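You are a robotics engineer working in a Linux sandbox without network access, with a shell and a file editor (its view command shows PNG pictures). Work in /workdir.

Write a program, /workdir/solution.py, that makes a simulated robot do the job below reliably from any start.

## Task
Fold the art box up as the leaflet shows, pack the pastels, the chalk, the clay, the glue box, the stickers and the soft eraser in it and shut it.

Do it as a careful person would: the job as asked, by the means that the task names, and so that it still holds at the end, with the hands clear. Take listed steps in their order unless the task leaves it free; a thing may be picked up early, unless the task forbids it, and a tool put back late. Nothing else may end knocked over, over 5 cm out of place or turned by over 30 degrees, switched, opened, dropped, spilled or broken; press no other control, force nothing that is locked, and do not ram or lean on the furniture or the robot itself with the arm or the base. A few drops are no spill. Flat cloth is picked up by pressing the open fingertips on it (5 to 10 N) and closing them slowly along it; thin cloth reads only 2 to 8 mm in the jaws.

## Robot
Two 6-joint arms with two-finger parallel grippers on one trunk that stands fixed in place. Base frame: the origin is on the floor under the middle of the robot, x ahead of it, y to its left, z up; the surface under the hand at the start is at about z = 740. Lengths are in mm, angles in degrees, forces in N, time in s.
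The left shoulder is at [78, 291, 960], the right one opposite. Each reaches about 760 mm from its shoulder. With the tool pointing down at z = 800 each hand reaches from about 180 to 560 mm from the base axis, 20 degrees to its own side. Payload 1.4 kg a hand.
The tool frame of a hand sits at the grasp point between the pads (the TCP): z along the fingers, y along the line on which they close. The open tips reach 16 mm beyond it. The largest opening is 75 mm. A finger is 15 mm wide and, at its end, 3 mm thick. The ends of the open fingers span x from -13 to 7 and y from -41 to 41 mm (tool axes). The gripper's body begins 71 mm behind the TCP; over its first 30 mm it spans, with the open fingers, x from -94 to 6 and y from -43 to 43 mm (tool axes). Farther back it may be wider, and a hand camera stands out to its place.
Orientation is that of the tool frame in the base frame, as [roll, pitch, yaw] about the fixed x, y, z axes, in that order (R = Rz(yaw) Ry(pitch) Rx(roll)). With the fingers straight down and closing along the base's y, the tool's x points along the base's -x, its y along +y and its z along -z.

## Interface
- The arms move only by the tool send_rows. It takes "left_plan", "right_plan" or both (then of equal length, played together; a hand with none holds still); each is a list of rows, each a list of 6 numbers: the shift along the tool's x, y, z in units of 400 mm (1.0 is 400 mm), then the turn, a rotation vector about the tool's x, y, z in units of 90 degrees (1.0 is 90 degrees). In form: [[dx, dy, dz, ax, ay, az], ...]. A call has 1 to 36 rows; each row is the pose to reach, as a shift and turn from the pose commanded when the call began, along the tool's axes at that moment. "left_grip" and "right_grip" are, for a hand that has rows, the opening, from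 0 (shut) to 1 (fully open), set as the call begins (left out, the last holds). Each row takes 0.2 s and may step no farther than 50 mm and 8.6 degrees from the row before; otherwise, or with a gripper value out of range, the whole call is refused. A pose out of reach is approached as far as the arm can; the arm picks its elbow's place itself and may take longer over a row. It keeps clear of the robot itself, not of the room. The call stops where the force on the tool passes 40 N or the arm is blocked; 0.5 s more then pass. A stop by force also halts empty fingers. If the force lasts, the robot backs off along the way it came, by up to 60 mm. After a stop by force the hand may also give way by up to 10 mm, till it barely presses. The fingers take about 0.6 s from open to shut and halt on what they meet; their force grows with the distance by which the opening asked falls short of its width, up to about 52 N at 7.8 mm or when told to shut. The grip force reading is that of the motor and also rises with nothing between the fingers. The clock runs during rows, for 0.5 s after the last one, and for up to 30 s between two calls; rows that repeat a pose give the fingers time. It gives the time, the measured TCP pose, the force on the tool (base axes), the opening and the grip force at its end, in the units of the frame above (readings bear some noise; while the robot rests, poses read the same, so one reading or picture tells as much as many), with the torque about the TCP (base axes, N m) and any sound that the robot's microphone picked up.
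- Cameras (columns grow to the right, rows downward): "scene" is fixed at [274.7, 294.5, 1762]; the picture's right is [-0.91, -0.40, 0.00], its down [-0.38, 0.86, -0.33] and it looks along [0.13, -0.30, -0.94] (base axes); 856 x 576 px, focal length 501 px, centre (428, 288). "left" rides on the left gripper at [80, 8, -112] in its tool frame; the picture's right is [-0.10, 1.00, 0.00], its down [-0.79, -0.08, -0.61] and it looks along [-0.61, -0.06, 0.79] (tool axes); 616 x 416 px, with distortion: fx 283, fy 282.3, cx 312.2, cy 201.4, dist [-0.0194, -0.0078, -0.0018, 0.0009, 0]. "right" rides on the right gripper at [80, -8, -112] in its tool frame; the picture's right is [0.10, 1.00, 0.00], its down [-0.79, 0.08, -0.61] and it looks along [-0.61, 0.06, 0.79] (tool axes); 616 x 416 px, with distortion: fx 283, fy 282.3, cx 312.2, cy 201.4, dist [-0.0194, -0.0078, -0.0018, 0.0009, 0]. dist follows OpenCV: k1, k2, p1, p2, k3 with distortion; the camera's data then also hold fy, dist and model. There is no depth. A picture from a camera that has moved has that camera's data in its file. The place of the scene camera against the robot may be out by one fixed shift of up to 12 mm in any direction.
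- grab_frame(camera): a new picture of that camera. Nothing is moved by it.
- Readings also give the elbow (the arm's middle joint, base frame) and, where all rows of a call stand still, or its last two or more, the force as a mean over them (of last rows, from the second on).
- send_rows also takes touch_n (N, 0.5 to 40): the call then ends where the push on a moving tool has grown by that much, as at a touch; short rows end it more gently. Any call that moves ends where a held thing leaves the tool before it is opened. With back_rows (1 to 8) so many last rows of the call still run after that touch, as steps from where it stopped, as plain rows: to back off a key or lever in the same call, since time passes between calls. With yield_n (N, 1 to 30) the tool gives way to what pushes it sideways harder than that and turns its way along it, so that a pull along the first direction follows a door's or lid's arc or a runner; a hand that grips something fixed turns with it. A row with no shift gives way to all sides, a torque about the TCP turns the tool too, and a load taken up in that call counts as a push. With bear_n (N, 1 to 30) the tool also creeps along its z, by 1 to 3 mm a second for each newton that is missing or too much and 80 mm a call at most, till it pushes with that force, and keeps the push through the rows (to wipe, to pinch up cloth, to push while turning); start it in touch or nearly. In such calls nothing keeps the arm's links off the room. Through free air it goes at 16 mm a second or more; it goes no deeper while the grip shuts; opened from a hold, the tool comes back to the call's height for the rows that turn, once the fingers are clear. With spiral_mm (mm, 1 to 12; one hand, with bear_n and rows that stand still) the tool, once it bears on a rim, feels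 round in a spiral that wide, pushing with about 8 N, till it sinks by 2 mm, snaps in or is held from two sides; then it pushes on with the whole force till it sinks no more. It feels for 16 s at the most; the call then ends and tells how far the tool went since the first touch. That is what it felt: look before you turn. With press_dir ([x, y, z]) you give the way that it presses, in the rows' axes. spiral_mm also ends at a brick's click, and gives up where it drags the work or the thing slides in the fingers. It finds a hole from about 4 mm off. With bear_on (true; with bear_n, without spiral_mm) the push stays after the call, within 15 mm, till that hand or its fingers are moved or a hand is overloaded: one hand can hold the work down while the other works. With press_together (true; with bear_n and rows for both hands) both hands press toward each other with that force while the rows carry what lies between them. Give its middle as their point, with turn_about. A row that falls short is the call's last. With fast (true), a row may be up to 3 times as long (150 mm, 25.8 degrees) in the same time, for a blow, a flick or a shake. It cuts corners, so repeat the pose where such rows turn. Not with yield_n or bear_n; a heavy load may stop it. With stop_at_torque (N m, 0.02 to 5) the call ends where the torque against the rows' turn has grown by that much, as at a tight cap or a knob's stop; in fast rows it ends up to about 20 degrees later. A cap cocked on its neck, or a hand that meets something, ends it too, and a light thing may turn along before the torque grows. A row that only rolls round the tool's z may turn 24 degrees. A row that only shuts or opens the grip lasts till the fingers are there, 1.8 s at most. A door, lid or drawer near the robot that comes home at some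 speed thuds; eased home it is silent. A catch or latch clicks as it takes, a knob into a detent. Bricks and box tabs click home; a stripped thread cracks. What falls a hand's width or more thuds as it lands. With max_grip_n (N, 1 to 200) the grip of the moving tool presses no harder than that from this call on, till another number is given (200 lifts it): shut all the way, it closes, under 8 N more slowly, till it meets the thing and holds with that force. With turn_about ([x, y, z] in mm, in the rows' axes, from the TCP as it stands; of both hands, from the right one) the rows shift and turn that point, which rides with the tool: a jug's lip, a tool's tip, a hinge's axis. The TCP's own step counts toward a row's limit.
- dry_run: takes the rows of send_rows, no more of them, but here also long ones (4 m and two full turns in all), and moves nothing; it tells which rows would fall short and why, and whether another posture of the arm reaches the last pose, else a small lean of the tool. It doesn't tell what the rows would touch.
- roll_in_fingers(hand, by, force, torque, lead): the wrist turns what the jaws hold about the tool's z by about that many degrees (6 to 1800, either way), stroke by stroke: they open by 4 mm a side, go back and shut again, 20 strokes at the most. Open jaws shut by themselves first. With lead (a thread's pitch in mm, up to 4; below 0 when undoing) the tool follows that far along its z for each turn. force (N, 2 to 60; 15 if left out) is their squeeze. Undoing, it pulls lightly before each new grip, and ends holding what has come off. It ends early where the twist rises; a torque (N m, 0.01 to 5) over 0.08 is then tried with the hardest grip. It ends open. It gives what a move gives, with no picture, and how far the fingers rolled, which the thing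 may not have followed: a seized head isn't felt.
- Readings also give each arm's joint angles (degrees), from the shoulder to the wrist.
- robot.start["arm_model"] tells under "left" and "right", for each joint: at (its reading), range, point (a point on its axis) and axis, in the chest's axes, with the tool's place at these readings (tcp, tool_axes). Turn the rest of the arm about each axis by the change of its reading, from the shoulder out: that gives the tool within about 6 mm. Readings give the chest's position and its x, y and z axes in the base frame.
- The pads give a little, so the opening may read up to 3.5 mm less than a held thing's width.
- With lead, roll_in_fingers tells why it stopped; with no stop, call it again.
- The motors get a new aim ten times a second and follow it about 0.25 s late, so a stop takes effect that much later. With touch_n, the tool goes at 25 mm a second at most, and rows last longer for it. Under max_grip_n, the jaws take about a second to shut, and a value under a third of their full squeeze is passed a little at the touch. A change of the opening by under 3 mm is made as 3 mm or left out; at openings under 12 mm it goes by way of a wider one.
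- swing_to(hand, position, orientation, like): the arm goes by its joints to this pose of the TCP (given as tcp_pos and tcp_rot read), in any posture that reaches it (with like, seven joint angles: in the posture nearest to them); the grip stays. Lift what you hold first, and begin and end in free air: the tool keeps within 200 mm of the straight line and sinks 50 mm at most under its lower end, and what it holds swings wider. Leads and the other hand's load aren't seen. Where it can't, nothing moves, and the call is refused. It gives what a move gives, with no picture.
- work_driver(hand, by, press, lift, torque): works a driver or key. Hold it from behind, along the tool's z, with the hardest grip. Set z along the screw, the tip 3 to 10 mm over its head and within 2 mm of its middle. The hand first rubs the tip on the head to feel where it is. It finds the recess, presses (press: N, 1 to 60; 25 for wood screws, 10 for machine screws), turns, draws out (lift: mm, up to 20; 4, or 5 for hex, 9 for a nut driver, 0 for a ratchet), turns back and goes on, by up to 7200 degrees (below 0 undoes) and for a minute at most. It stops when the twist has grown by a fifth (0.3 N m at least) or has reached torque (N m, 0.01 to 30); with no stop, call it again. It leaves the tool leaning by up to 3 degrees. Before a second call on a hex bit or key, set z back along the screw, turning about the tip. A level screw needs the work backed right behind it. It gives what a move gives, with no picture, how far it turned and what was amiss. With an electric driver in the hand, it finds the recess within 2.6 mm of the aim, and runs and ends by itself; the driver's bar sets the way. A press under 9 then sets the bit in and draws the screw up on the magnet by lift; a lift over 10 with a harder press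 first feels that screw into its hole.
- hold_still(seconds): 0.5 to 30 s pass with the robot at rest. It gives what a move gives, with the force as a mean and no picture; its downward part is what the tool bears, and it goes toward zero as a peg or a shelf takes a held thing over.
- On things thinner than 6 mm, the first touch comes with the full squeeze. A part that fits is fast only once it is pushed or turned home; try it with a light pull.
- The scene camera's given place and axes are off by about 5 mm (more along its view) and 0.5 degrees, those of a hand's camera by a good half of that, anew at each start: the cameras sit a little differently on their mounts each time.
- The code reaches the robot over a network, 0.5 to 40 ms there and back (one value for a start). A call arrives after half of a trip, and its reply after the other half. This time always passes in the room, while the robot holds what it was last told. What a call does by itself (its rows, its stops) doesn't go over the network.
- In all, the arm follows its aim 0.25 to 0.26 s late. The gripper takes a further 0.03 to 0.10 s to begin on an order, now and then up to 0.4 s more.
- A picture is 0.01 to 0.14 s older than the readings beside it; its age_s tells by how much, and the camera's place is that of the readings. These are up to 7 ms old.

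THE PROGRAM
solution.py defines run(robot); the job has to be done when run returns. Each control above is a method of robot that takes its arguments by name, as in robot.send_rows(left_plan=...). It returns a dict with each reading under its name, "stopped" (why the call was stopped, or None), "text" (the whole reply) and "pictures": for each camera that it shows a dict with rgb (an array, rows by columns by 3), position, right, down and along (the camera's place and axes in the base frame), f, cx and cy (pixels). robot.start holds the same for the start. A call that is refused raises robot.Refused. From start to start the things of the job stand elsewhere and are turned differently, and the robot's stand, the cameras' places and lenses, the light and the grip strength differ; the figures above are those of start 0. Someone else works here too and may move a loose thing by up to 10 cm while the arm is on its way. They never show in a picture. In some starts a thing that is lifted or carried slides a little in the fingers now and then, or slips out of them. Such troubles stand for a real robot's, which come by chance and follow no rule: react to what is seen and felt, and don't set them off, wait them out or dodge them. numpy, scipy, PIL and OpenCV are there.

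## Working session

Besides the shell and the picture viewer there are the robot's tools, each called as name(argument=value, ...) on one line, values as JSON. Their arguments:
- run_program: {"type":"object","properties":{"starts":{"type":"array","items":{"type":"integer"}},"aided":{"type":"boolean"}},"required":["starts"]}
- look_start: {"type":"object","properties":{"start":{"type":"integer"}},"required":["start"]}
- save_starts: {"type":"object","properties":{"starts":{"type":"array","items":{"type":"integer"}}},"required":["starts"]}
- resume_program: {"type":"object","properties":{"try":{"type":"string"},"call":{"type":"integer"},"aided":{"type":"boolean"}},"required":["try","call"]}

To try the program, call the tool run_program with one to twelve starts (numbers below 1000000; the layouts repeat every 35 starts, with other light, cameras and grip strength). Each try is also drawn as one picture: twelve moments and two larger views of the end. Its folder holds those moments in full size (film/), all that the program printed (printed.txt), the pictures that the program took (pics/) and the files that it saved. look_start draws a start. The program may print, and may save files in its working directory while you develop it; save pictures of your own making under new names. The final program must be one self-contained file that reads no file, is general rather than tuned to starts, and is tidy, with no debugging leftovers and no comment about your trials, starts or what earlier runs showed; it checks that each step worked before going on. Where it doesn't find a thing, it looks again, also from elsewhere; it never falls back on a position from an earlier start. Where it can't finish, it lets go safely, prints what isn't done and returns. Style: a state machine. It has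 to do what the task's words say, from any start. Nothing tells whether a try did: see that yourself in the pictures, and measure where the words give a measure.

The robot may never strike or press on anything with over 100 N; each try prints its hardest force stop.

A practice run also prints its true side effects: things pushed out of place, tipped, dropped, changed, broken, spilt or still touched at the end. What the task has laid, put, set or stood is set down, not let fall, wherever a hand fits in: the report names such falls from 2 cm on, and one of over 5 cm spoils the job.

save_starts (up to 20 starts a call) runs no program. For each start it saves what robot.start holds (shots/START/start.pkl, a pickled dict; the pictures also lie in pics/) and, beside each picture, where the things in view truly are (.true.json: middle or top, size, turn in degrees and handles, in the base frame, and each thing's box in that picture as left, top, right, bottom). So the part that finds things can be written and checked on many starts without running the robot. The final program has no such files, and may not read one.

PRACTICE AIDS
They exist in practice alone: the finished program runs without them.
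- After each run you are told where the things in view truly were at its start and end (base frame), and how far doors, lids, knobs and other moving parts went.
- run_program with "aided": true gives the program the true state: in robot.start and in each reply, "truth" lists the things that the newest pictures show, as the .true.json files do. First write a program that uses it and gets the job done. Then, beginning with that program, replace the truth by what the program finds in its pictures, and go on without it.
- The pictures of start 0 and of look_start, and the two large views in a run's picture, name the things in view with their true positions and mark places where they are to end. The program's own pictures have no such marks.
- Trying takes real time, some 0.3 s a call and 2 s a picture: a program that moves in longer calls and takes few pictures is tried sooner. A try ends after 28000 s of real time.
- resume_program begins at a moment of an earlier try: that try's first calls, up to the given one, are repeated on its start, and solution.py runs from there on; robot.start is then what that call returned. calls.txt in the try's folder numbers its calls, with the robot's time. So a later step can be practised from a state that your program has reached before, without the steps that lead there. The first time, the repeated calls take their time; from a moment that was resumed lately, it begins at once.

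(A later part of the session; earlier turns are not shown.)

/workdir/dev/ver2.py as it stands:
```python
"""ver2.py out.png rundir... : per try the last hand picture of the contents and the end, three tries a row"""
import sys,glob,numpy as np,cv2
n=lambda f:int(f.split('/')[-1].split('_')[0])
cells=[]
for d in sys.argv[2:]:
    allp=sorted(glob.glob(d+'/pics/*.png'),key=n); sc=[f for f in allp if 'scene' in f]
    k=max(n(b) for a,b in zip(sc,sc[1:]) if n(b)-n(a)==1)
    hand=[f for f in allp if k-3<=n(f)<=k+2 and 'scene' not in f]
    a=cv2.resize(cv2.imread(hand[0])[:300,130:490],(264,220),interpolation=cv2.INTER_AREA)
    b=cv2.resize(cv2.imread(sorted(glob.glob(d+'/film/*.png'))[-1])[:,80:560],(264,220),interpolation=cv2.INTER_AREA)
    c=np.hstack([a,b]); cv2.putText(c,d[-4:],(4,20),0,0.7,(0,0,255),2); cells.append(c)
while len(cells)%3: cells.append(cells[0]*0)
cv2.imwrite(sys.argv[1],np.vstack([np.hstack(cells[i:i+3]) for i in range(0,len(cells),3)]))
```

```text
truly, at the end (base frame, mm): art box wall top middle [390.0, -116.0, 795.0], turned to 89.9 degrees (shut 90.0, open 0.0); art box front wall middle [391.0, -119.0, 768.0], turned to 89.5 degrees (shut 90.0, open 0.0); art box inner wall middle [389.0, -112.0, 768.0], turned to 89.3 degrees (shut 90.0, open 0.0); art box lid flap middle [389.0, -107.0, 766.0], turned to 85.4 degrees (shut 90.0, open 0.0); art box back wall middle [362.0, 53.0, 768.0], turned to 87.7 degrees (shut 90.0, open 0.0); art box left side middle [276.0, -50.0, 768.0], turned to 89.7 degrees (shut 90.0, open 0.0); art box left lid wing middle [280.0, -45.0, 771.0], turned to 90.7 degrees (shut 90.0, open 0.0); art box lid middle [375.0, -26.0, 791.0], turned to 94.4 degrees (shut 90.0, open 0.0); art box right lid wing middle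 [472.0, -13.0, 771.0], turned to 88.5 degrees (shut 90.0, open 0.0); art box right side middle [476.0, -16.0, 768.0], turned to 89.7 degrees (shut 90.0, open 0.0)
truly, parts that move: art box left side turns from 90 (shut) to 0 (open) degrees: 0 at the start, 0 to 161 on the way, 89.7 at the end; art box left front ear turns from 90 (shut) to 0 (open) degrees: -0 at the start, -77.7 to 145 on the way, 89.6 at the end; art box front wall turns from 90 (shut) to 0 (open) degrees: -0 at the start, -0 to 90.5 on the way, 89.5 at the end; art box left back ear turns from 90 (shut) to 0 (open) degrees: 0 at the start, -77.7 to 172 on the way, 89.5 at the end; art box wall top turns from 90 (shut) to 0 (open) degrees: -0 at the start, -0 to 97.4 on the way, 89.9 at the end; art box inner wall turns from 90 (shut) to 0 (open) degrees: -0 at the start, -0 to 120.8 on the way, 89.3 at the end; art box lid flap turns from 90 (shut) to 0 (open) degrees: 0 at the start, -0.4 to 149.1 on the way, 85.4 at the end; art box back wall turns from 90 (shut) to 0 (open) degrees: -0 at the start, -0.5 to 90.5 on the way, 87.7 at the end
The box is folded up, packed and shut.

start 3078: the program ran to its end; ended at 1134 s after 619 calls; force stops 0; side effects: none; picture: runs/110_start3078/film.png
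truly, at the start (base frame, mm): art box middle [446.0, -127.0, 741.0], turned 4.0 degrees; pastels middle [627.0, 258.0, 748.0], turned 50.0 degrees; art box inside top [446.0, -125.0, 743.0], turned 4.0 degrees; chalk middle [398.0, 320.0, 750.0], turned 151.0 degrees; clay middle [621.0, 105.0, 749.0], turned -114.0 degrees; glue box middle [327.0, -363.0, 750.0], turned 5.0 degrees; stickers middle [618.0, -517.0, 750.0], turned -19.0 degrees; soft eraser middle [505.0, -418.0, 748.0], turned 90.0 degrees; art box lid flap middle [421.0, 197.0, 741.0], turned to 0.0 degrees (shut 90.0, open 0.0); art box left front ear middle [327.0, -249.0, 741.0], turned to -0.0 degrees (shut 90.0, open 0.0); art box inner wall middle [460.0, -299.0, 741.0], turned to -0.0 degrees (shut 90.0, open 0.0); art box wall top middle [457.0, -270.0, 741.0], turned to -0.0 degrees (shut 90.0, open 0.0); art box front wall middle [455.0, -240.0, 741.0], turned to -0.0 degrees (shut 90.0, open 0.0); art box lid middle [429.0, 94.0, 741.0], turned to 0.0 degrees (shut 90.0, open 0.0); art box left lid wing middle [311.0, 88.0, 741.0], turned to 0.0 degrees (shut 90.0, open 0.0); art box left side middle [318.0, -137.0, 741.0], turned to 0.0 degrees (shut 90.0, open 0.0)
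truly, at the end (base frame, mm): art box middle [371.0, -57.0, 741.0], turned 9.0 degrees; art box inside top [371.0, -55.0, 743.0], turned 9.0 degrees; art box wall top middle [384.0, -139.0, 795.0], turned to 89.6 degrees (shut 90.0, open 0.0); art box left front ear middle [313.0, -150.0, 768.0], turned to 89.6 degrees (shut 90.0, open 0.0); art box front wall middle [385.0, -143.0, 768.0], turned to 89.5 degrees (shut 90.0, open 0.0); art box inner wall middle [384.0, -136.0, 768.0], turned to 89.6 degrees (shut 90.0, open 0.0); art box lid flap middle [383.0, -131.0, 766.0], turned to 85.2 degrees (shut 90.0, open 0.0); art box left side middle [271.0, -72.0, 768.0], turned to 89.7 degrees (shut 90.0, open 0.0); art box lid middle [370.0, -50.0, 791.0], turned to 94.6 degrees (shut 90.0, open 0.0); art box left lid wing middle [274.0, -67.0, 770.0], turned to 88.1 degrees (shut 90.0, open 0.0); art box back wall middle [358.0, 30.0, 768.0], turned to 87.7 degrees (shut 90.0, open 0.0); art box right lid wing middle [467.0, -37.0, 770.0], turned to 88.5 degrees (shut 90.0, open 0.0); art box right side middle [472.0, -41.0, 768.0], turned to 89.7 degrees (shut 90.0, open 0.0)
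truly, parts that move: art box lid flap turns from 90 (shut) to 0 (open) degrees: 0 at the start, -6.8 to 148.9 on the way, 85.2 at the end; art box left front ear turns from 90 (shut) to 0 (open) degrees: -0 at the start, -78 to 144.5 on the way, 89.6 at the end; art box inner wall turns from 90 (shut) to 0 (open) degrees: -0 at the start, -0 to 119.3 on the way, 89.6 at the end; art box wall top turns from 90 (shut) to 0 (open) degrees: -0 at the start, -0 to 97.5 on the way, 89.6 at the end; art box front wall turns from 90 (shut) to 0 (open) degrees: -0 at the start, -0 to 90.5 on the way, 89.5 at the end; art box lid turns from 90 (shut) to 0 (open) degrees: 0 at the start, -0.9 to 94.6 on the way, 94.6 at the end; art box left lid wing turns from 90 (shut) to 0 (open) degrees: 0 at the start, 0 to 149 on the way, 88.1 at the end; art box left side turns from 90 (shut) to 0 (open) degrees: 0 at the start, 0 to 161.1 on the way, 89.7 at the end
The box is folded up, packed and shut.

start 3079: the program ran to its end; ended at 934 s after 515 calls; force stops 0; side effects: none; picture: runs/110_start3079/film.png
truly, at the start (base frame, mm): art box middle [525.0, 17.0, 741.0], turned 25.0 degrees; pastels middle [571.0, 425.0, 748.0], turned 91.0 degrees; art box inside top [524.0, 19.0, 743.0], turned 25.0 degrees; chalk middle [699.0, 429.0, 750.0], turned 33.0 degrees; clay middle [635.0, 314.0, 749.0], turned 106.0 degrees; glue box middle [441.0, -227.0, 750.0], turned 79.0 degrees; stickers middle [672.0, -303.0, 750.0], turned -63.0 degrees; soft eraser middle [430.0, -304.0, 748.0], turned -178.0 degrees; art box left side middle [408.0, -37.0, 741.0], turned to 0.0 degrees (shut 90.0, open 0.0); art box left front ear middle [456.0, -139.0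, 741.0], turned to -0.0 degrees (shut 90.0, open 0.0); art box left back ear middle [361.0, 65.0, 741.0], turned to 0.0 degrees (shut 90.0, open 0.0); art box lid flap middle [387.0, 312.0, 741.0], turned to 0.0 degrees (shut 90.0, open 0.0); art box front wall middle [572.0, -85.0, 741.0], turned to -0.0 degrees (shut 90.0, open 0.0); art box wall top middle [585.0, -113.0, 741.0], turned to -0.0 degrees (shut 90.0, open 0.0); art box inner wall middle [597.0, -139.0, 741.0], turned to -0.0 degrees (shut 90.0, open 0.0); art box left lid wing middle [323.0, 171.0, 741.0], turned to 0.0 degrees (shut 90.0, open 0.0)
truly, at the end (base frame, mm): art box inside top [448.0, -34.0, 743.0], turned 10.0 degrees; art box wall top middle [462.0, -118.0, 795.0], turned to 87.2 degrees (shut 90.0, open 0.0); art box front wall middle [463.0, -121.0, 768.0], turned to 89.5 degrees (shut 90.0, open 0.0); art box inner wall middle [462.0, -114.0, 769.0], turned to 92.0 degrees (shut 90.0, open 0.0); art box lid flap middle [461.0, -110.0, 766.0], turned to 85.2 degrees (shut 90.0, open 0.0); art box left side middle [348.0, -53.0, 768.0], turned to 90.0 degrees (shut 90.0, open 0.0); art box left lid wing middle [351.0, -48.0, 770.0], turned to 88.1 degrees (shut 90.0, open 0.0); art box back wall middle [434.0, 51.0, 768.0], turned to 87.7 degrees (shut 90.0, open 0.0); art box lid middle [447.0, -29.0, 791.0], turned to 94.6 degrees (shut 90.0, open 0.0); art box right lid wing middle [544.0, -15.0, 770.0], turned to 88.3 degrees (shut 90.0, open 0.0); art box right side middle [549.0, -19.0, 768.0], turned to 89.7 degrees (shut 90.0, open 0.0)
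truly, parts that move: art box left side turns from 90 (shut) to 0 (open) degrees: 0 at the start, -2.3 to 161.1 on the way, 90 at the end; art box left front ear turns from 90 (shut) to 0 (open) degrees: -0 at the start, -78.1 to 144.6 on the way, 89.6 at the end; art box left back ear turns from 90 (shut) to 0 (open) degrees: 0 at the start, -78 to 172 on the way, 89.5 at the end; art box lid flap turns from 90 (shut) to 0 (open) degrees: 0 at the start, -0.8 to 148.9 on the way, 85.2 at the end; art box front wall turns from 90 (shut) to 0 (open) degrees: -0 at the start, -0 to 90.5 on the way, 89.5 at the end; art box wall top turns from 90 (shut) to 0 (open) degrees: -0 at the start, -0 to 97.2 on the way, 87.2 at the end; art box inner wall turns from 90 (shut) to 0 (open) degrees: -0 at the start, -0 to 119.7 on the way, 92 at the end; art box left lid wing turns from 90 (shut) to 0 (open) degrees: 0 at the start, -0.1 to 149.7 on the way, 88.1 at the end
The box is folded up, packed and shut.

start 3080: the program ran to its end; ended at 918 s after 508 calls; force stops 0; side effects: none; picture: runs/110_start3080/film.png
truly, at the start (base frame, mm): art box middle [523.0, -47.0, 741.0], turned -22.0 degrees; pastels middle [557.0, 374.0, 748.0], turned -116.0 degrees; art box inside top [524.0, -46.0, 743.0], turned -22.0 degrees; chalk middle [407.0, 266.0, 750.0], turned -54.0 degrees; clay middle [367.0, 392.0, 749.0], turned 12.0 degrees; glue box middle [397.0, -404.0, 750.0], turned 89.0 degrees; stickers middle [399.0, -304.0, 750.0], turned -73.0 degrees; soft eraser middle [659.0, -300.0, 748.0], turned -97.0 degrees; art box left back ear middle [446.0, 104.0, 741.0], turned to 0.0 degrees (shut 90.0, open 0.0); art box left lid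 wing middle [497.0, 205.0, 741.0], turned to 0.0 degrees (shut 90.0, open 0.0); art box left side middle [404.0, 0.0, 741.0], turned to 0.0 degrees (shut 90.0, open 0.0); art box left front ear middle [363.0, -105.0, 741.0], turned to -0.0 degrees (shut 90.0, open 0.0); art box back wall middle [565.0, 58.0, 741.0], turned to -0.0 degrees (shut 90.0, open 0.0); art box inner wall middle [460.0, -208.0, 741.0], turned to -0.0 degrees (shut 90.0, open 0.0); art box wall top middle [471.0, -180.0, 741.0], turned to -0.0 degrees (shut 90.0, open 0.0); art box front wall middle [482.0, -153.0, 741.0], turned to -0.0 degrees (shut 90.0, open 0.0)
truly, at the end (base frame, mm): art box wall top middle [413.0, -121.0, 795.0], turned to 87.9 degrees (shut 90.0, open 0.0); art box front wall middle [413.0, -124.0, 768.0], turned to 89.5 degrees (shut 90.0, open 0.0); art box inner wall middle [412.0, -117.0, 769.0], turned to 91.3 degrees (shut 90.0, open 0.0); art box lid flap middle [412.0, -112.0, 766.0], turned to 85.2 degrees (shut 90.0, open 0.0); art box left side middle [299.0, -55.0, 768.0], turned to 89.7 degrees (shut 90.0, open 0.0); art box left lid wing middle [302.0, -50.0, 770.0], turned to 88.1 degrees (shut 90.0, open 0.0); art box back wall middle [385.0, 48.0, 768.0], turned to 87.7 degrees (shut 90.0, open 0.0); art box lid middle [398.0, -31.0, 791.0], turned to 94.6 degrees (shut 90.0, open 0.0); art box right lid wing middle [495.0, -18.0, 770.0], turned to 88.2 degrees (shut 90.0, open 0.0); art box right side middle [500.0, -22.0, 768.0], turned to 89.8 degrees (shut 90.0, open 0.0)
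truly, parts that move: art box left back ear turns from 90 (shut) to 0 (open) degrees: 0 at the start, -77.6 to 172 on the way, 89.5 at the end; art box left lid wing turns from 90 (shut) to 0 (open) degrees: 0 at the start, 0 to 149.6 on the way, 88.1 at the end; art box left side turns from 90 (shut) to 0 (open) degrees: 0 at the start, -0.1 to 161 on the way, 89.7 at the end; art box left front ear turns from 90 (shut) to 0 (open) degrees: -0 at the start, -77.7 to 145.1 on the way, 89.6 at the end; art box back wall turns from 90 (shut) to 0 (open) degrees: -0 at the start, -2 to 90.5 on the way, 87.7 at the end; art box inner wall turns from 90 (shut) to 0 (open) degrees: -0 at the start, -0 to 120.3 on the way, 91.3 at the end; art box wall top turns from 90 (shut) to 0 (open) degrees: -0 at the start, -0 to 97.6 on the way, 87.9 at the end; art box front wall turns from 90 (shut) to 0 (open) degrees: -0 at the start, -0 to 90.5 on the way, 89.5 at the end
The box is folded up, packed and shut.

start 3081: the program ran to its end; ended at 855 s after 473 calls; force stops 0; side effects: none; picture: runs/110_start3081/film.png
truly, at the start (base frame, mm): art box middle [451.0, -93.0, 741.0], turned -18.0 degrees; pastels middle [402.0, 380.0, 748.0], turned -176.0 degrees; art box inside top [452.0, -92.0, 743.0], turned -18.0 degrees; chalk middle [520.0, 353.0, 750.0], turned -43.0 degrees; clay middle [404.0, 477.0, 749.0], turned 125.0 degrees; glue box middle [311.0, -371.0, 750.0], turned -176.0 degrees; stickers middle [406.0, -365.0, 750.0], turned 68.0 degrees; soft eraser middle [561.0, -368.0, 748.0], turned -144.0 degrees; art box left back ear middle [365.0, 54.0, 741.0], turned to 0.0 degrees (shut 90.0, open 0.0); art box left lid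 wing middle [410.0, 157.0, 741.0], turned to 0.0 degrees (shut 90.0, open 0.0); art box left front ear middle [294.0, -160.0, 741.0], turned to -0.0 degrees (shut 90.0, open 0.0); art box left side middle [329.0, -53.0, 741.0], turned to 0.0 degrees (shut 90.0, open 0.0); art box wall top middle [406.0, -229.0, 741.0], turned to -0.0 degrees (shut 90.0, open 0.0); art box front wall middle [416.0, -201.0, 741.0], turned to -0.0 degrees (shut 90.0, open 0.0); art box inner wall middle [397.0, -257.0, 741.0], turned to -0.0 degrees (shut 90.0, open 0.0); art box back wall middle [486.0, 14.0, 741.0], turned to -0.0 degrees (shut 90.0, open 0.0)
truly, at the end (base frame, mm): art box middle [376.0, -46.0, 741.0], turned 10.0 degrees; art box wall top middle [390.0, -128.0, 795.0], turned to 83.1 degrees (shut 90.0, open 0.0); art box front wall middle [391.0, -132.0, 768.0], turned to 89.5 degrees (shut 90.0, open 0.0); art box inner wall middle [390.0, -125.0, 769.0], turned to 96.1 degrees (shut 90.0, open 0.0); art box lid flap middle [389.0, -120.0, 772.0], turned to 87.1 degrees (shut 90.0, open 0.0); art box left lid wing middle [280.0, -59.0, 773.0], turned to 91.0 degrees (shut 90.0, open 0.0); art box left side middle [276.0, -63.0, 768.0], turned to 89.7 degrees (shut 90.0, open 0.0); art box lid middle [375.0, -39.0, 794.0], turned to 92.6 degrees (shut 90.0, open 0.0); art box back wall middle [361.0, 40.0, 768.0], turned to 87.6 degrees (shut 90.0, open 0.0); art box right lid wing middle [471.0, -26.0, 773.0], turned to 91.3 degrees (shut 90.0, open 0.0); art box right side middle [476.0, -29.0, 768.0], turned to 89.7 degrees (shut 90.0, open 0.0)
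truly, parts that move: art box left back ear turns from 90 (shut) to 0 (open) degrees: 0 at the start, -75.7 to 172 on the way, 89.9 at the end; art box left lid wing turns from 90 (shut) to 0 (open) degrees: 0 at the start, 0 to 154.9 on the way, 91 at the end; art box left front ear turns from 90 (shut) to 0 (open) degrees: -0 at the start, -75.7 to 144.8 on the way, 89.6 at the end; art box left side turns from 90 (shut) to 0 (open) degrees: 0 at the start, 0 to 160.5 on the way, 89.7 at the end; art box wall top turns from 90 (shut) to 0 (open) degrees: -0 at the start, -0 to 92.1 on the way, 83.1 at the end; art box front wall turns from 90 (shut) to 0 (open) degrees: -0 at the start, -0 to 90.5 on the way, 89.5 at the end; art box inner wall turns from 90 (shut) to 0 (open) degrees: -0 at the start, -0 to 120.5 on the way, 96.1 at the end; art box back wall turns from 90 (shut) to 0 (open) degrees: -0 at the start, -2.2 to 90.5 on the way, 87.6 at the end
The box is folded up, packed and shut.

start 3082: the program ran to its end; ended at 866 s after 475 calls; force stops 0; side effects: none; picture: runs/110_start3082/film.png
truly, at the start (base frame, mm): art box middle [399.0, -88.0, 741.0], turned 6.0 degrees; pastels middle [450.0, 363.0, 748.0], turned -93.0 degrees; art box inside top [399.0, -86.0, 743.0], turned 6.0 degrees; chalk middle [532.0, 271.0, 750.0], turned -74.0 degrees; clay middle [630.0, 369.0, 749.0], turned -69.0 degrees; glue box middle [565.0, -395.0, 750.0], turned -17.0 degrees; stickers middle [347.0, -390.0, 750.0], turned 85.0 degrees; soft eraser middle [431.0, -406.0, 748.0], turned -134.0 degrees; art box left front ear middle [284.0, -214.0, 741.0], turned to -0.0 degrees (shut 90.0, open 0.0); art box left side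 middle [272.0, -102.0, 741.0], turned to 0.0 degrees (shut 90.0, open 0.0); art box front wall middle [411.0, -200.0, 741.0], turned to -0.0 degrees (shut 90.0, open 0.0); art box wall top middle [415.0, -230.0, 741.0], turned to -0.0 degrees (shut 90.0, open 0.0); art box inner wall middle [418.0, -259.0, 741.0], turned to -0.0 degrees (shut 90.0, open 0.0); art box left back ear middle [259.0, 10.0, 741.0], turned to 0.0 degrees (shut 90.0, open 0.0); art box lid flap middle [363.0, 235.0, 741.0], turned to 0.0 degrees (shut 90.0, open 0.0); art box back wall middle [387.0, 25.0, 741.0], turned to -0.0 degrees (shut 90.0, open 0.0)
truly, at the end (base frame, mm): art box wall top middle [388.0, -119.0, 795.0], turned to 82.5 degrees (shut 90.0, open 0.0); art box front wall middle [388.0, -123.0, 768.0], turned to 89.5 degrees (shut 90.0, open 0.0); art box inner wall middle [387.0, -116.0, 769.0], turned to 96.7 degrees (shut 90.0, open 0.0); art box lid flap middle [386.0, -111.0, 767.0], turned to 85.6 degrees (shut 90.0, open 0.0); art box back wall middle [360.0, 50.0, 768.0], turned to 87.7 degrees (shut 90.0, open 0.0); art box left side middle [274.0, -54.0, 768.0], turned to 89.7 degrees (shut 90.0, open 0.0); art box left lid wing middle [277.0, -49.0, 771.0], turned to 88.3 degrees (shut 90.0, open 0.0); art box lid middle [373.0, -30.0, 792.0], turned to 94.2 degrees (shut 90.0, open 0.0); art box right lid wing middle [468.0, -17.0, 771.0], turned to 91.4 degrees (shut 90.0, open 0.0); art box right side middle [474.0, -20.0, 768.0], turned to 89.7 degrees (shut 90.0, open 0.0)
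truly, parts that move: art box left front ear turns from 90 (shut) to 0 (open) degrees: -0 at the start, -77.5 to 144.7 on the way, 89.6 at the end; art box left side turns from 90 (shut) to 0 (open) degrees: 0 at the start, 0 to 160.9 on the way, 89.7 at the end; art box front wall turns from 90 (shut) to 0 (open) degrees: -0 at the start, -0 to 90.5 on the way, 89.5 at the end; art box wall top turns from 90 (shut) to 0 (open) degrees: -0 at the start, -0 to 91.8 on the way, 82.5 at the end; art box inner wall turns from 90 (shut) to 0 (open) degrees: -0 at the start, -0 to 120.2 on the way, 96.7 at the end; art box left back ear turns from 90 (shut) to 0 (open) degrees: 0 at the start, -77.5 to 172 on the way, 90.3 at the end; art box lid flap turns from 90 (shut) to 0 (open) degrees: 0 at the start, -0.4 to 149.1 on the way, 85.6 at the end; art box back wall turns from 90 (shut) to 0 (open) degrees: -0 at the start, -2 to 90.5 on the way, 87.7 at the end
The box is folded up, packed and shut.
```

```bash
cd /workdir; cmp solution.py bak/solution_109.py && echo same; python3 dev/leaf2.py runs/110_start*; python3 dev/ver2.py /tmp/w110.png runs/110_start*
```

```text
same
12 tries; 1 moved
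110_start3082 L2 2/3
```

View /tmp/w110.png

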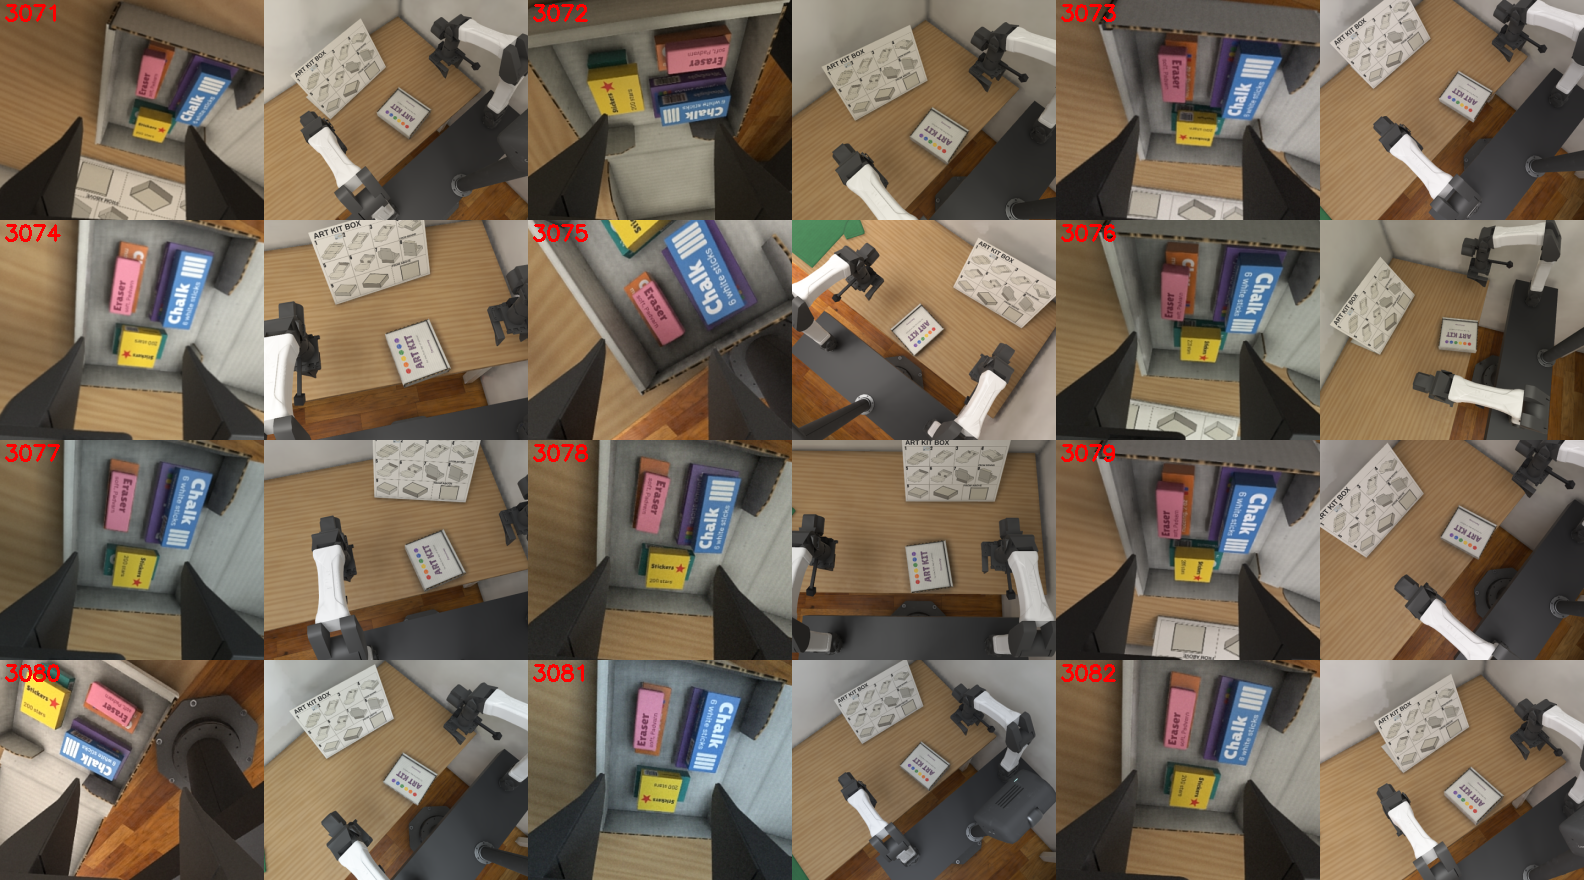

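```bash
cd /workdir && cmp solution.py bak/solution_109.py && echo same && wc -l solution.py && ls runs | tail -5
```

```text
same
2996 solution.py
110_start3078
110_start3079
110_start3080
110_start3081
110_start3082
```

run_program(starts=[3083,3084,3085,3086,3087,3088,3089,3090,3091,3092,3093], aided=false)

```text
start 3083: the program ran to its end; ended at 839 s after 471 calls; force stops 1, the hardest at 40 N; side effects: none; picture: runs/111_start3083/film.png
truly, at the start (base frame, mm): art box middle [386.0, -65.0, 741.0], turned 33.0 degrees; pastels middle [287.0, 365.0, 748.0], turned -161.0 degrees; art box inside top [385.0, -63.0, 743.0], turned 33.0 degrees; chalk middle [549.0, 138.0, 750.0], turned 64.0 degrees; clay middle [525.0, 376.0, 749.0], turned 152.0 degrees; stickers middle [295.0, -345.0, 750.0], turned -108.0 degrees; soft eraser middle [560.0, -407.0, 748.0], turned -45.0 degrees; art box left side middle [278.0, -134.0, 741.0], turned to 0.0 degrees (shut 90.0, open 0.0); art box left front ear middle [340.0, -229.0, 741.0], turned to -0.0 degrees (shut 90.0, open 0.0); art box left back ear middle [218.0, -40.0, 741.0], turned to 0.0 degrees (shut 90.0, open 0.0); art box front wall middle [448.0, -160.0, 741.0], turned to -0.0 degrees (shut 90.0, open 0.0); art box wall top middle [464.0, -185.0, 741.0], turned to -0.0 degrees (shut 90.0, open 0.0); art box back wall middle [325.0, 30.0, 741.0], turned to -0.0 degrees (shut 90.0, open 0.0); art box inner wall middle [480.0, -210.0, 741.0], turned to -0.0 degrees (shut 90.0, open 0.0); art box right lid wing middle [363.0, 188.0, 741.0], turned to 0.0 degrees (shut 90.0, open 0.0); art box left lid wing middle [165.0, 60.0, 741.0], turned to 0.0 degrees (shut 90.0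, open 0.0)
truly, at the end (base frame, mm): art box middle [410.0, -37.0, 742.0], turned -14.0 degrees; pastels middle [287.0, 365.0, 748.0], turned -161.0 degrees; art box inside top [411.0, -35.0, 743.0], turned -14.0 degrees; chalk middle [405.0, 417.0, 750.0], turned 90.0 degrees; clay middle [525.0, 376.0, 749.0], turned 152.0 degrees; glue box middle [523.0, -315.0, 750.0], turned -30.0 degrees; stickers middle [295.0, -345.0, 750.0], turned -108.0 degrees; soft eraser middle [560.0, -407.0, 748.0], turned -45.0 degrees; art box inner wall middle [380.0, -156.0, 805.0], turned to 18.2 degrees (shut 90.0, open 0.0); art box wall top middle [378.0, -162.0, 777.0], turned to 50.3 degrees (shut 90.0, open 0.0); art box left lid wing middle [351.0, 210.0, 742.0], turned to 0.1 degrees (shut 90.0, open 0.0); art box front wall middle [384.0, -142.0, 757.0], turned to 36.7 degrees (shut 90.0, open 0.0); art box lid flap middle [490.0, 278.0, 742.0], turned to 0.0 degrees (shut 90.0, open 0.0); art box left front ear middle [318.0, -102.0, 769.0], turned to 85.0 degrees (shut 90.0, open 0.0); art box left back ear middle [319.0, 95.0, 767.0], turned to -39.5 degrees (shut 90.0, open 0.0); art box right front ear middle [459.0, -137.0, 768.0], turned to 86.2 degrees (shut 90.0, open 0.0)
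truly, parts that move: art box left side turns from 90 (shut) to 0 (open) degrees: 0 at the start, 0 to 161.1 on the way, 88.4 at the end; art box left front ear turns from 90 (shut) to 0 (open) degrees: -0 at the start, -78.1 to 144.7 on the way, 85 at the end; art box left back ear turns from 90 (shut) to 0 (open) degrees: 0 at the start, -78 to 0 on the way, -39.5 at the end; art box front wall turns from 90 (shut) to 0 (open) degrees: -0 at the start, -1.5 to 67.5 on the way, 36.7 at the end; art box wall top turns from 90 (shut) to 0 (open) degrees: -0 at the start, -0 to 94 on the way, 50.3 at the end; art box back wall turns from 90 (shut) to 0 (open) degrees: -0 at the start, -0.5 to 4.7 on the way, 0 at the end; art box inner wall turns from 90 (shut) to 0 (open) degrees: -0 at the start, -3.1 to 37 on the way, 18.2 at the end; art box right lid wing turns from 90 (shut) to 0 (open) degrees: 0 at the start, 0 to 1.4 on the way, 1.2 at the end
raise_front: an arm was stopped in row 28 (left hand): the force on the tool passed its limit at 40 N (the readings are from after the stop); the commanded pose is now the measured one
front_ears: the right hand cannot reach its work
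front_ears: the right hand cannot reach its work
front_ears: the right hand cannot reach its work
front_ears: the right hand cannot reach its work
lock_front: the inner wall has not rolled over
lock_front: the inner wall has not rolled over
lock_front: the inner wall has not rolled over
lock_front: the inner wall has not rolled over
Not done: the box is not folded up, nothing is packed and it is not shut.

start 3084: the program ran to its end; ended at 594 s after 365 calls; force stops 0; side effects: none; picture: runs/111_start3084/film.png
truly, at the start (base frame, mm): art box middle [420.0, -366.0, 741.0], turned -38.0 degrees; pastels middle [653.0, 64.0, 748.0], turned 143.0 degrees; art box inside top [421.0, -365.0, 743.0], turned -38.0 degrees; chalk middle [702.0, -84.0, 750.0], turned 128.0 degrees; clay middle [505.0, 8.0, 749.0], turned -29.0 degrees; glue box middle [88.0, -512.0, 750.0], turned -110.0 degrees; stickers middle [216.0, -611.0, 750.0], turned -5.0 degrees; soft eraser middle [337.0, -622.0, 748.0], turned -35.0 degrees; art box inner wall middle [315.0, -503.0, 741.0], turned to -0.0 degrees (shut 90.0, open 0.0); art box wall top middle [333.0, -480.0, 741.0], turned to -0.0 degrees (shut 90.0, open 0.0); art box left front ear middle [250.0, -377.0, 741.0], turned to -0.0 degrees (shut 90.0, open 0.0); art box front wall middle [351.0, -456.0, 741.0], turned to -0.0 degrees (shut 90.0, open 0.0); art box right front ear middle [453.0, -534.0, 741.0], turned to -0.0 degrees (shut 90.0, open 0.0); art box left side middle [319.0, -288.0, 741.0], turned to 0.0 degrees (shut 90.0, open 0.0)
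truly, at the end (base frame, mm): art box middle [378.0, -156.0, 742.0], turned 0.0 degrees; pastels middle [653.0, 64.0, 748.0], turned 143.0 degrees; art box inside top [378.0, -155.0, 743.0], turned 0.0 degrees; chalk middle [702.0, -84.0, 750.0], turned 128.0 degrees; clay middle [449.0, -659.0, 749.0], turned -89.0 degrees; glue box middle [88.0, -512.0, 750.0], turned -110.0 degrees; stickers middle [216.0, -611.0, 750.0], turned -5.0 degrees; soft eraser middle [337.0, -622.0, 748.0], turned -35.0 degrees; art box wall top middle [379.0, -299.0, 742.0], turned to 0.1 degrees (shut 90.0, open 0.0); art box inner wall middle [379.0, -329.0, 742.0], turned to -0.0 degrees (shut 90.0, open 0.0); art box front wall middle [379.0, -269.0, 742.0], turned to 0.0 degrees (shut 90.0, open 0.0); art box left front ear middle [251.0, -269.0, 742.0], turned to 0.0 degrees (shut 90.0, open 0.0); art box lid flap middle [377.0, 169.0, 741.0], turned to -0.0 degrees (shut 90.0, open 0.0); art box left side middle [250.0, -157.0, 742.0], turned to 0.0 degrees (shut 90.0, open 0.0); art box right front ear middle [507.0, -268.0, 742.0], turned to 0.0 degrees (shut 90.0, open 0.0); art box right side middle [506.0, -156.0, 742.0], turned to 0.0 degrees (shut 90.0, open 0.0)
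truly, parts that move: art box inner wall turns from 90 (shut) to 0 (open) degrees: -0 at the start, -0 to -0 on the way, -0 at the end; art box wall top turns from 90 (shut) to 0 (open) degrees: -0 at the start, -0 to 0.1 on the way, 0.1 at the end; art box left front ear turns from 90 (shut) to 0 (open) degrees: -0 at the start, -0 to -0 on the way, 0 at the end; art box front wall turns from 90 (shut) to 0 (open) degrees: -0 at the start, -0 to -0 on the way, 0 at the end; art box right front ear turns from 90 (shut) to 0 (open) degrees: -0 at the start, -0 to -0 on the way, 0 at the end; art box left side turns from 90 (shut) to 0 (open) degrees: 0 at the start, 0 to 0 on the way, 0 at the end; art box left lid wing turns from 90 (shut) to 0 (open) degrees: 0 at the start, 0 to 0 on the way, 0 at the end; art box left back ear turns from 90 (shut) to 0 (open) degrees: 0 at the start, 0 to 0 on the way, 0 at the end
Not done: the box is not folded up, nothing is packed and it is not shut.

start 3085: the program ran to its end; ended at 947 s after 530 calls; force stops 0; side effects: none; picture: runs/111_start3085/film.png
truly, at the start (base frame, mm): art box middle [386.0, -16.0, 741.0], turned 12.0 degrees; pastels middle [308.0, 534.0, 748.0], turned 38.0 degrees; art box inside top [386.0, -14.0, 743.0], turned 12.0 degrees; chalk middle [392.0, 419.0, 750.0], turned -82.0 degrees; clay middle [587.0, 338.0, 749.0], turned -77.0 degrees; glue box middle [357.0, -349.0, 750.0], turned 40.0 degrees; stickers middle [542.0, -322.0, 750.0], turned -97.0 degrees; soft eraser middle [304.0, -258.0, 748.0], turned -74.0 degrees; art box left side middle [261.0, -43.0, 741.0], turned to 0.0 degrees (shut 90.0, open 0.0); art box left front ear middle [285.0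, -153.0, 741.0], turned to -0.0 degrees (shut 90.0, open 0.0); art box left back ear middle [237.0, 67.0, 741.0], turned to 0.0 degrees (shut 90.0, open 0.0); art box front wall middle [411.0, -126.0, 741.0], turned to -0.0 degrees (shut 90.0, open 0.0); art box wall top middle [417.0, -155.0, 741.0], turned to -0.0 degrees (shut 90.0, open 0.0); art box back wall middle [362.0, 95.0, 741.0], turned to -0.0 degrees (shut 90.0, open 0.0); art box inner wall middle [423.0, -184.0, 741.0], turned to -0.0 degrees (shut 90.0, open 0.0); art box lid flap middle [316.0, 302.0, 741.0], turned to 0.0 degrees (shut 90.0, open 0.0)
truly, at the end (base frame, mm): art box middle [375.0, -40.0, 741.0], turned 9.0 degrees; art box wall top middle [388.0, -122.0, 795.0], turned to 88.1 degrees (shut 90.0, open 0.0); art box left front ear middle [317.0, -134.0, 768.0], turned to 89.6 degrees (shut 90.0, open 0.0); art box front wall middle [389.0, -126.0, 768.0], turned to 89.5 degrees (shut 90.0, open 0.0); art box inner wall middle [388.0, -119.0, 769.0], turned to 91.1 degrees (shut 90.0, open 0.0); art box lid flap middle [387.0, -114.0, 770.0], turned to 86.5 degrees (shut 90.0, open 0.0); art box left side middle [275.0, -56.0, 768.0], turned to 89.7 degrees (shut 90.0, open 0.0); art box left lid wing middle [278.0, -51.0, 772.0], turned to 88.1 degrees (shut 90.0, open 0.0); art box lid middle [374.0, -33.0, 793.0], turned to 93.3 degrees (shut 90.0, open 0.0); art box back wall middle [361.0, 47.0, 768.0], turned to 87.7 degrees (shut 90.0, open 0.0); art box right side middle [475.0, -24.0, 768.0], turned to 89.7 degrees (shut 90.0, open 0.0)
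truly, parts that move: art box left side turns from 90 (shut) to 0 (open) degrees: 0 at the start, 0 to 161 on the way, 89.7 at the end; art box left front ear turns from 90 (shut) to 0 (open) degrees: -0 at the start, -77.7 to 144.8 on the way, 89.6 at the end; art box left back ear turns from 90 (shut) to 0 (open) degrees: 0 at the start, -77.7 to 172 on the way, 89.5 at the end; art box front wall turns from 90 (shut) to 0 (open) degrees: -0 at the start, -0 to 90.5 on the way, 89.5 at the end; art box wall top turns from 90 (shut) to 0 (open) degrees: -0 at the start, -0 to 94.4 on the way, 88.1 at the end; art box back wall turns from 90 (shut) to 0 (open) degrees: -0 at the start, -0.6 to 90.5 on the way, 87.7 at the end; art box inner wall turns from 90 (shut) to 0 (open) degrees: -0 at the start, -0 to 120.5 on the way, 91.1 at the end; art box lid flap turns from 90 (shut) to 0 (open) degrees: 0 at the start, 0 to 149.5 on the way, 86.5 at the end
back_ears: a move fell short
The box is folded up, packed and shut.

start 3086: the program ran to its end; ended at 697 s after 404 calls; force stops 0; side effects: none; picture: runs/111_start3086/film.png
truly, at the start (base frame, mm): art box middle [364.0, -77.0, 741.0], turned -25.0 degrees; pastels middle [409.0, 345.0, 748.0], turned 141.0 degrees; art box inside top [365.0, -75.0, 743.0], turned -25.0 degrees; chalk middle [275.0, 279.0, 750.0], turned 171.0 degrees; clay middle [665.0, 237.0, 749.0], turned -148.0 degrees; glue box middle [327.0, -342.0, 750.0], turned -31.0 degrees; stickers middle [458.0, -423.0, 750.0], turned 173.0 degrees; soft eraser middle [491.0, -295.0, 748.0], turned -179.0 degrees; art box front wall middle [316.0, -180.0, 741.0], turned to -0.0 degrees (shut 90.0, open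 0.0); art box wall top middle [304.0, -207.0, 741.0], turned to -0.0 degrees (shut 90.0, open 0.0); art box inner wall middle [291.0, -233.0, 741.0], turned to -0.0 degrees (shut 90.0, open 0.0); art box right front ear middle [433.0, -233.0, 741.0], turned to -0.0 degrees (shut 90.0, open 0.0); art box left back ear middle [295.0, 79.0, 741.0], turned to 0.0 degrees (shut 90.0, open 0.0); art box left lid wing middle [352.0, 177.0, 741.0], turned to 0.0 degrees (shut 90.0, open 0.0); art box right side middle [480.0, -131.0, 741.0], turned to 0.0 degrees (shut 90.0, open 0.0); art box left front ear middle [200.0, -125.0, 741.0], turned to -0.0 degrees (shut 90.0, open 0.0)
truly, at the end (base frame, mm): art box middle [394.0, -71.0, 742.0], turned -20.0 degrees; pastels middle [407.0, 399.0, 748.0], turned 90.0 degrees; art box inside top [394.0, -69.0, 743.0], turned -20.0 degrees; chalk middle [336.0, 518.0, 750.0], turned 180.0 degrees; clay middle [665.0, 237.0, 749.0], turned -148.0 degrees; glue box middle [327.0, -342.0, 750.0], turned -31.0 degrees; stickers middle [458.0, -423.0, 750.0], turned 173.0 degrees; soft eraser middle [545.0, -340.0, 748.0], turned -90.0 degrees; art box inner wall middle [334.0, -233.0, 742.0], turned to -0.0 degrees (shut 90.0, open 0.0); art box wall top middle [344.0, -205.0, 742.0], turned to 0.1 degrees (shut 90.0, open 0.0); art box left lid wing middle [361.0, 181.0, 742.0], turned to 0.0 degrees (shut 90.0, open 0.0); art box right front ear middle [432.0, -176.0, 768.0], turned to 85.3 degrees (shut 90.0, open 0.0); art box front wall middle [354.0, -177.0, 741.0], turned to -0.0 degrees (shut 90.0, open 0.0); art box left front ear middle [285.0, -137.0, 769.0], turned to 54.5 degrees (shut 90.0, open 0.0); art box lid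 flap middle [506.0, 234.0, 742.0], turned to 0.0 degrees (shut 90.0, open 0.0); art box left back ear middle [317.0, 71.0, 767.0], turned to -39.1 degrees (shut 90.0, open 0.0)
truly, parts that move: art box front wall turns from 90 (shut) to 0 (open) degrees: -0 at the start, -0 to 2.5 on the way, -0 at the end; art box wall top turns from 90 (shut) to 0 (open) degrees: -0 at the start, -0 to 0.1 on the way, 0.1 at the end; art box inner wall turns from 90 (shut) to 0 (open) degrees: -0 at the start, -0 to -0 on the way, -0 at the end; art box right front ear turns from 90 (shut) to 0 (open) degrees: -0 at the start, -71.6 to 145.3 on the way, 85.3 at the end; art box left back ear turns from 90 (shut) to 0 (open) degrees: 0 at the start, -77.7 to 0 on the way, -39.1 at the end; art box left lid wing turns from 90 (shut) to 0 (open) degrees: 0 at the start, 0 to 0 on the way, 0 at the end; art box right side turns from 90 (shut) to 0 (open) degrees: 0 at the start, 0 to 159.9 on the way, 89.8 at the end; art box left front ear turns from 90 (shut) to 0 (open) degrees: -0 at the start, -77.7 to 98.8 on the way, 54.5 at the end
front_ears: the right hand cannot reach its work
front_ears: the right hand cannot reach its work
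front_ears: the right hand cannot reach its work
front_ears: the right hand cannot reach its work
front_ears: the right hand cannot reach its work
front_ears: the right hand cannot reach its work
front_ears: the right hand cannot reach its work
front_ears: the right hand cannot reach its work
front_ears: the right hand cannot reach its work
front_ears: the right hand cannot reach its work
Not done: the box is not folded up, nothing is packed and it is not shut.

start 3087: the program ran to its end; ended at 1153 s after 652 calls; force stops 0; side effects: none; picture: runs/111_start3087/film.png
truly, at the start (base frame, mm): art box middle [358.0, -341.0, 741.0], turned -66.0 degrees; pastels middle [771.0, -144.0, 748.0], turned -113.0 degrees; art box inside top [360.0, -340.0, 743.0], turned -66.0 degrees; chalk middle [713.0, 35.0, 750.0], turned -68.0 degrees; clay middle [643.0, -70.0, 749.0], turned -38.0 degrees; glue box middle [379.0, -687.0, 750.0], turned -41.0 degrees; stickers middle [67.0, -482.0, 750.0], turned 125.0 degrees; soft eraser middle [321.0, -582.0, 748.0], turned 133.0 degrees; art box front wall middle [255.0, -387.0, 741.0], turned to -0.0 degrees (shut 90.0, open 0.0); art box wall top middle [227.0, -399.0, 741.0], turned to -0.0 degrees (shut 90.0, open 0.0); art box inner wall middle [200.0, -410.0, 741.0], turned to -0.0 degrees (shut 90.0, open 0.0); art box left front ear middle [204.0, -269.0, 741.0], turned to -0.0 degrees (shut 90.0, open 0.0); art box right front ear middle [307.0, -503.0, 741.0], turned to -0.0 degrees (shut 90.0, open 0.0); art box left side middle [306.0, -224.0, 741.0], turned to 0.0 degrees (shut 90.0, open 0.0); art box right side middle [410.0, -458.0, 741.0], turned to 0.0 degrees (shut 90.0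, open 0.0); art box back wall middle [462.0, -295.0, 741.0], turned to -0.0 degrees (shut 90.0, open 0.0)
truly, at the end (base frame, mm): art box middle [399.0, -160.0, 741.0], turned 1.0 degrees; art box inside top [399.0, -158.0, 743.0], turned 1.0 degrees; art box wall top middle [400.0, -243.0, 795.0], turned to 89.3 degrees (shut 90.0, open 0.0); art box front wall middle [400.0, -247.0, 768.0], turned to 89.5 degrees (shut 90.0, open 0.0); art box inner wall middle [400.0, -239.0, 769.0], turned to 89.9 degrees (shut 90.0, open 0.0); art box lid flap middle [400.0, -235.0, 766.0], turned to 85.2 degrees (shut 90.0, open 0.0); art box lid middle [399.0, -153.0, 791.0], turned to 94.6 degrees (shut 90.0, open 0.0); art box left side middle [297.0, -161.0, 768.0], turned to 89.7 degrees (shut 90.0, open 0.0); art box left lid wing middle [301.0, -157.0, 770.0], turned to 88.1 degrees (shut 90.0, open 0.0); art box right lid wing middle [496.0, -154.0, 770.0], turned to 88.4 degrees (shut 90.0, open 0.0); art box right side middle [500.0, -158.0, 768.0], turned to 89.7 degrees (shut 90.0, open 0.0); art box back wall middle [397.0, -72.0, 768.0], turned to 87.7 degrees (shut 90.0, open 0.0); art kit leaflet middle [647.0, -567.0, 873.0], turned -140.0 degrees
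truly, parts that move: art box front wall turns from 90 (shut) to 0 (open) degrees: -0 at the start, -0 to 90.5 on the way, 89.5 at the end; art box wall top turns from 90 (shut) to 0 (open) degrees: -0 at the start, -0 to 97.6 on the way, 89.3 at the end; art box inner wall turns from 90 (shut) to 0 (open) degrees: -0 at the start, -0 to 119.7 on the way, 89.9 at the end; art box left front ear turns from 90 (shut) to 0 (open) degrees: -0 at the start, -78.7 to 145.3 on the way, 89.7 at the end; art box right front ear turns from 90 (shut) to 0 (open) degrees: -0 at the start, -76.3 to 146 on the way, 89.6 at the end; art box left side turns from 90 (shut) to 0 (open) degrees: 0 at the start, 0 to 161.3 on the way, 89.7 at the end; art box right side turns from 90 (shut) to 0 (open) degrees: 0 at the start, 0 to 160.8 on the way, 89.7 at the end; art box back wall turns from 90 (shut) to 0 (open) degrees: -0 at the start, -2.2 to 90.5 on the way, 87.7 at the end
The box is folded up, packed and shut.

start 3088: the program ran to its end; ended at 976 s after 579 calls; force stops 0; side effects: none; picture: runs/111_start3088/film.png
truly, at the start (base frame, mm): art box middle [410.0, -90.0, 741.0], turned 152.0 degrees; pastels middle [650.0, 228.0, 748.0], turned -2.0 degrees; art box inside top [409.0, -92.0, 743.0], turned 152.0 degrees; chalk middle [373.0, 310.0, 750.0], turned -175.0 degrees; clay middle [471.0, 400.0, 749.0], turned -46.0 degrees; glue box middle [653.0, -434.0, 750.0], turned -18.0 degrees; stickers middle [511.0, -399.0, 750.0], turned -99.0 degrees; soft eraser middle [573.0, -313.0, 748.0], turned -29.0 degrees; art box lid flap middle [258.0, -377.0, 741.0], turned to 0.0 degrees (shut 90.0, open 0.0); art box lid middle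 [306.0, -286.0, 741.0], turned to 0.0 degrees (shut 90.0, open 0.0); art box left lid wing middle [408.0, -344.0, 741.0], turned to 0.0 degrees (shut 90.0, open 0.0); art box right lid wing middle [201.0, -234.0, 741.0], turned to 0.0 degrees (shut 90.0, open 0.0); art box back wall middle [357.0, -190.0, 741.0], turned to -0.0 degrees (shut 90.0, open 0.0); art box left back ear middle [470.0, -250.0, 741.0], turned to 0.0 degrees (shut 90.0, open 0.0); art box right back ear middle [244.0, -130.0, 741.0], turned to 0.0 degrees (shut 90.0, open 0.0); art box right front ear middle [349.0, 69.0, 741.0], turned to -0.0 degrees (shut 90.0, open 0.0)
truly, at the end (base frame, mm): art box middle [373.0, 38.0, 741.0], turned 171.0 degrees; art box wall top middle [387.0, 120.0, 795.0], turned to 88.1 degrees (shut 90.0, open 0.0); art box front wall middle [387.0, 124.0, 768.0], turned to 89.5 degrees (shut 90.0, open 0.0); art box inner wall middle [386.0, 117.0, 769.0], turned to 91.1 degrees (shut 90.0, open 0.0); art box right side middle [273.0, 54.0, 768.0], turned to 89.7 degrees (shut 90.0, open 0.0); art box right lid wing middle [276.0, 49.0, 771.0], turned to 88.1 degrees (shut 90.0, open 0.0); art box lid middle [372.0, 31.0, 791.0], turned to 94.5 degrees (shut 90.0, open 0.0); art box back wall middle [359.0, -49.0, 768.0], turned to 87.7 degrees (shut 90.0, open 0.0); art box right back ear middle [288.0, -33.0, 768.0], turned to 89.5 degrees (shut 90.0, open 0.0); art box left side middle [474.0, 21.0, 768.0], turned to 89.7 degrees (shut 90.0, open 0.0)
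truly, parts that move: art box lid flap turns from 90 (shut) to 0 (open) degrees: 0 at the start, -0.5 to 148.9 on the way, 85.3 at the end; art box lid turns from 90 (shut) to 0 (open) degrees: 0 at the start, -1.6 to 94.6 on the way, 94.5 at the end; art box left lid wing turns from 90 (shut) to 0 (open) degrees: 0 at the start, 0 to 149.7 on the way, 88.1 at the end; art box right lid wing turns from 90 (shut) to 0 (open) degrees: 0 at the start, 0 to 149.8 on the way, 88.1 at the end; art box back wall turns from 90 (shut) to 0 (open) degrees: -0 at the start, -2.1 to 90.5 on the way, 87.7 at the end; art box left back ear turns from 90 (shut) to 0 (open) degrees: 0 at the start, -76.4 to 172 on the way, 89.9 at the end; art box right back ear turns from 90 (shut) to 0 (open) degrees: 0 at the start, -78.5 to 172 on the way, 89.5 at the end; art box right front ear turns from 90 (shut) to 0 (open) degrees: -0 at the start, -78.5 to 144.9 on the way, 89.6 at the end
The box is folded up, packed and shut.

start 3089: the program ran to its end; ended at 893 s after 491 calls; force stops 0; side effects: none; picture: runs/111_start3089/film.png
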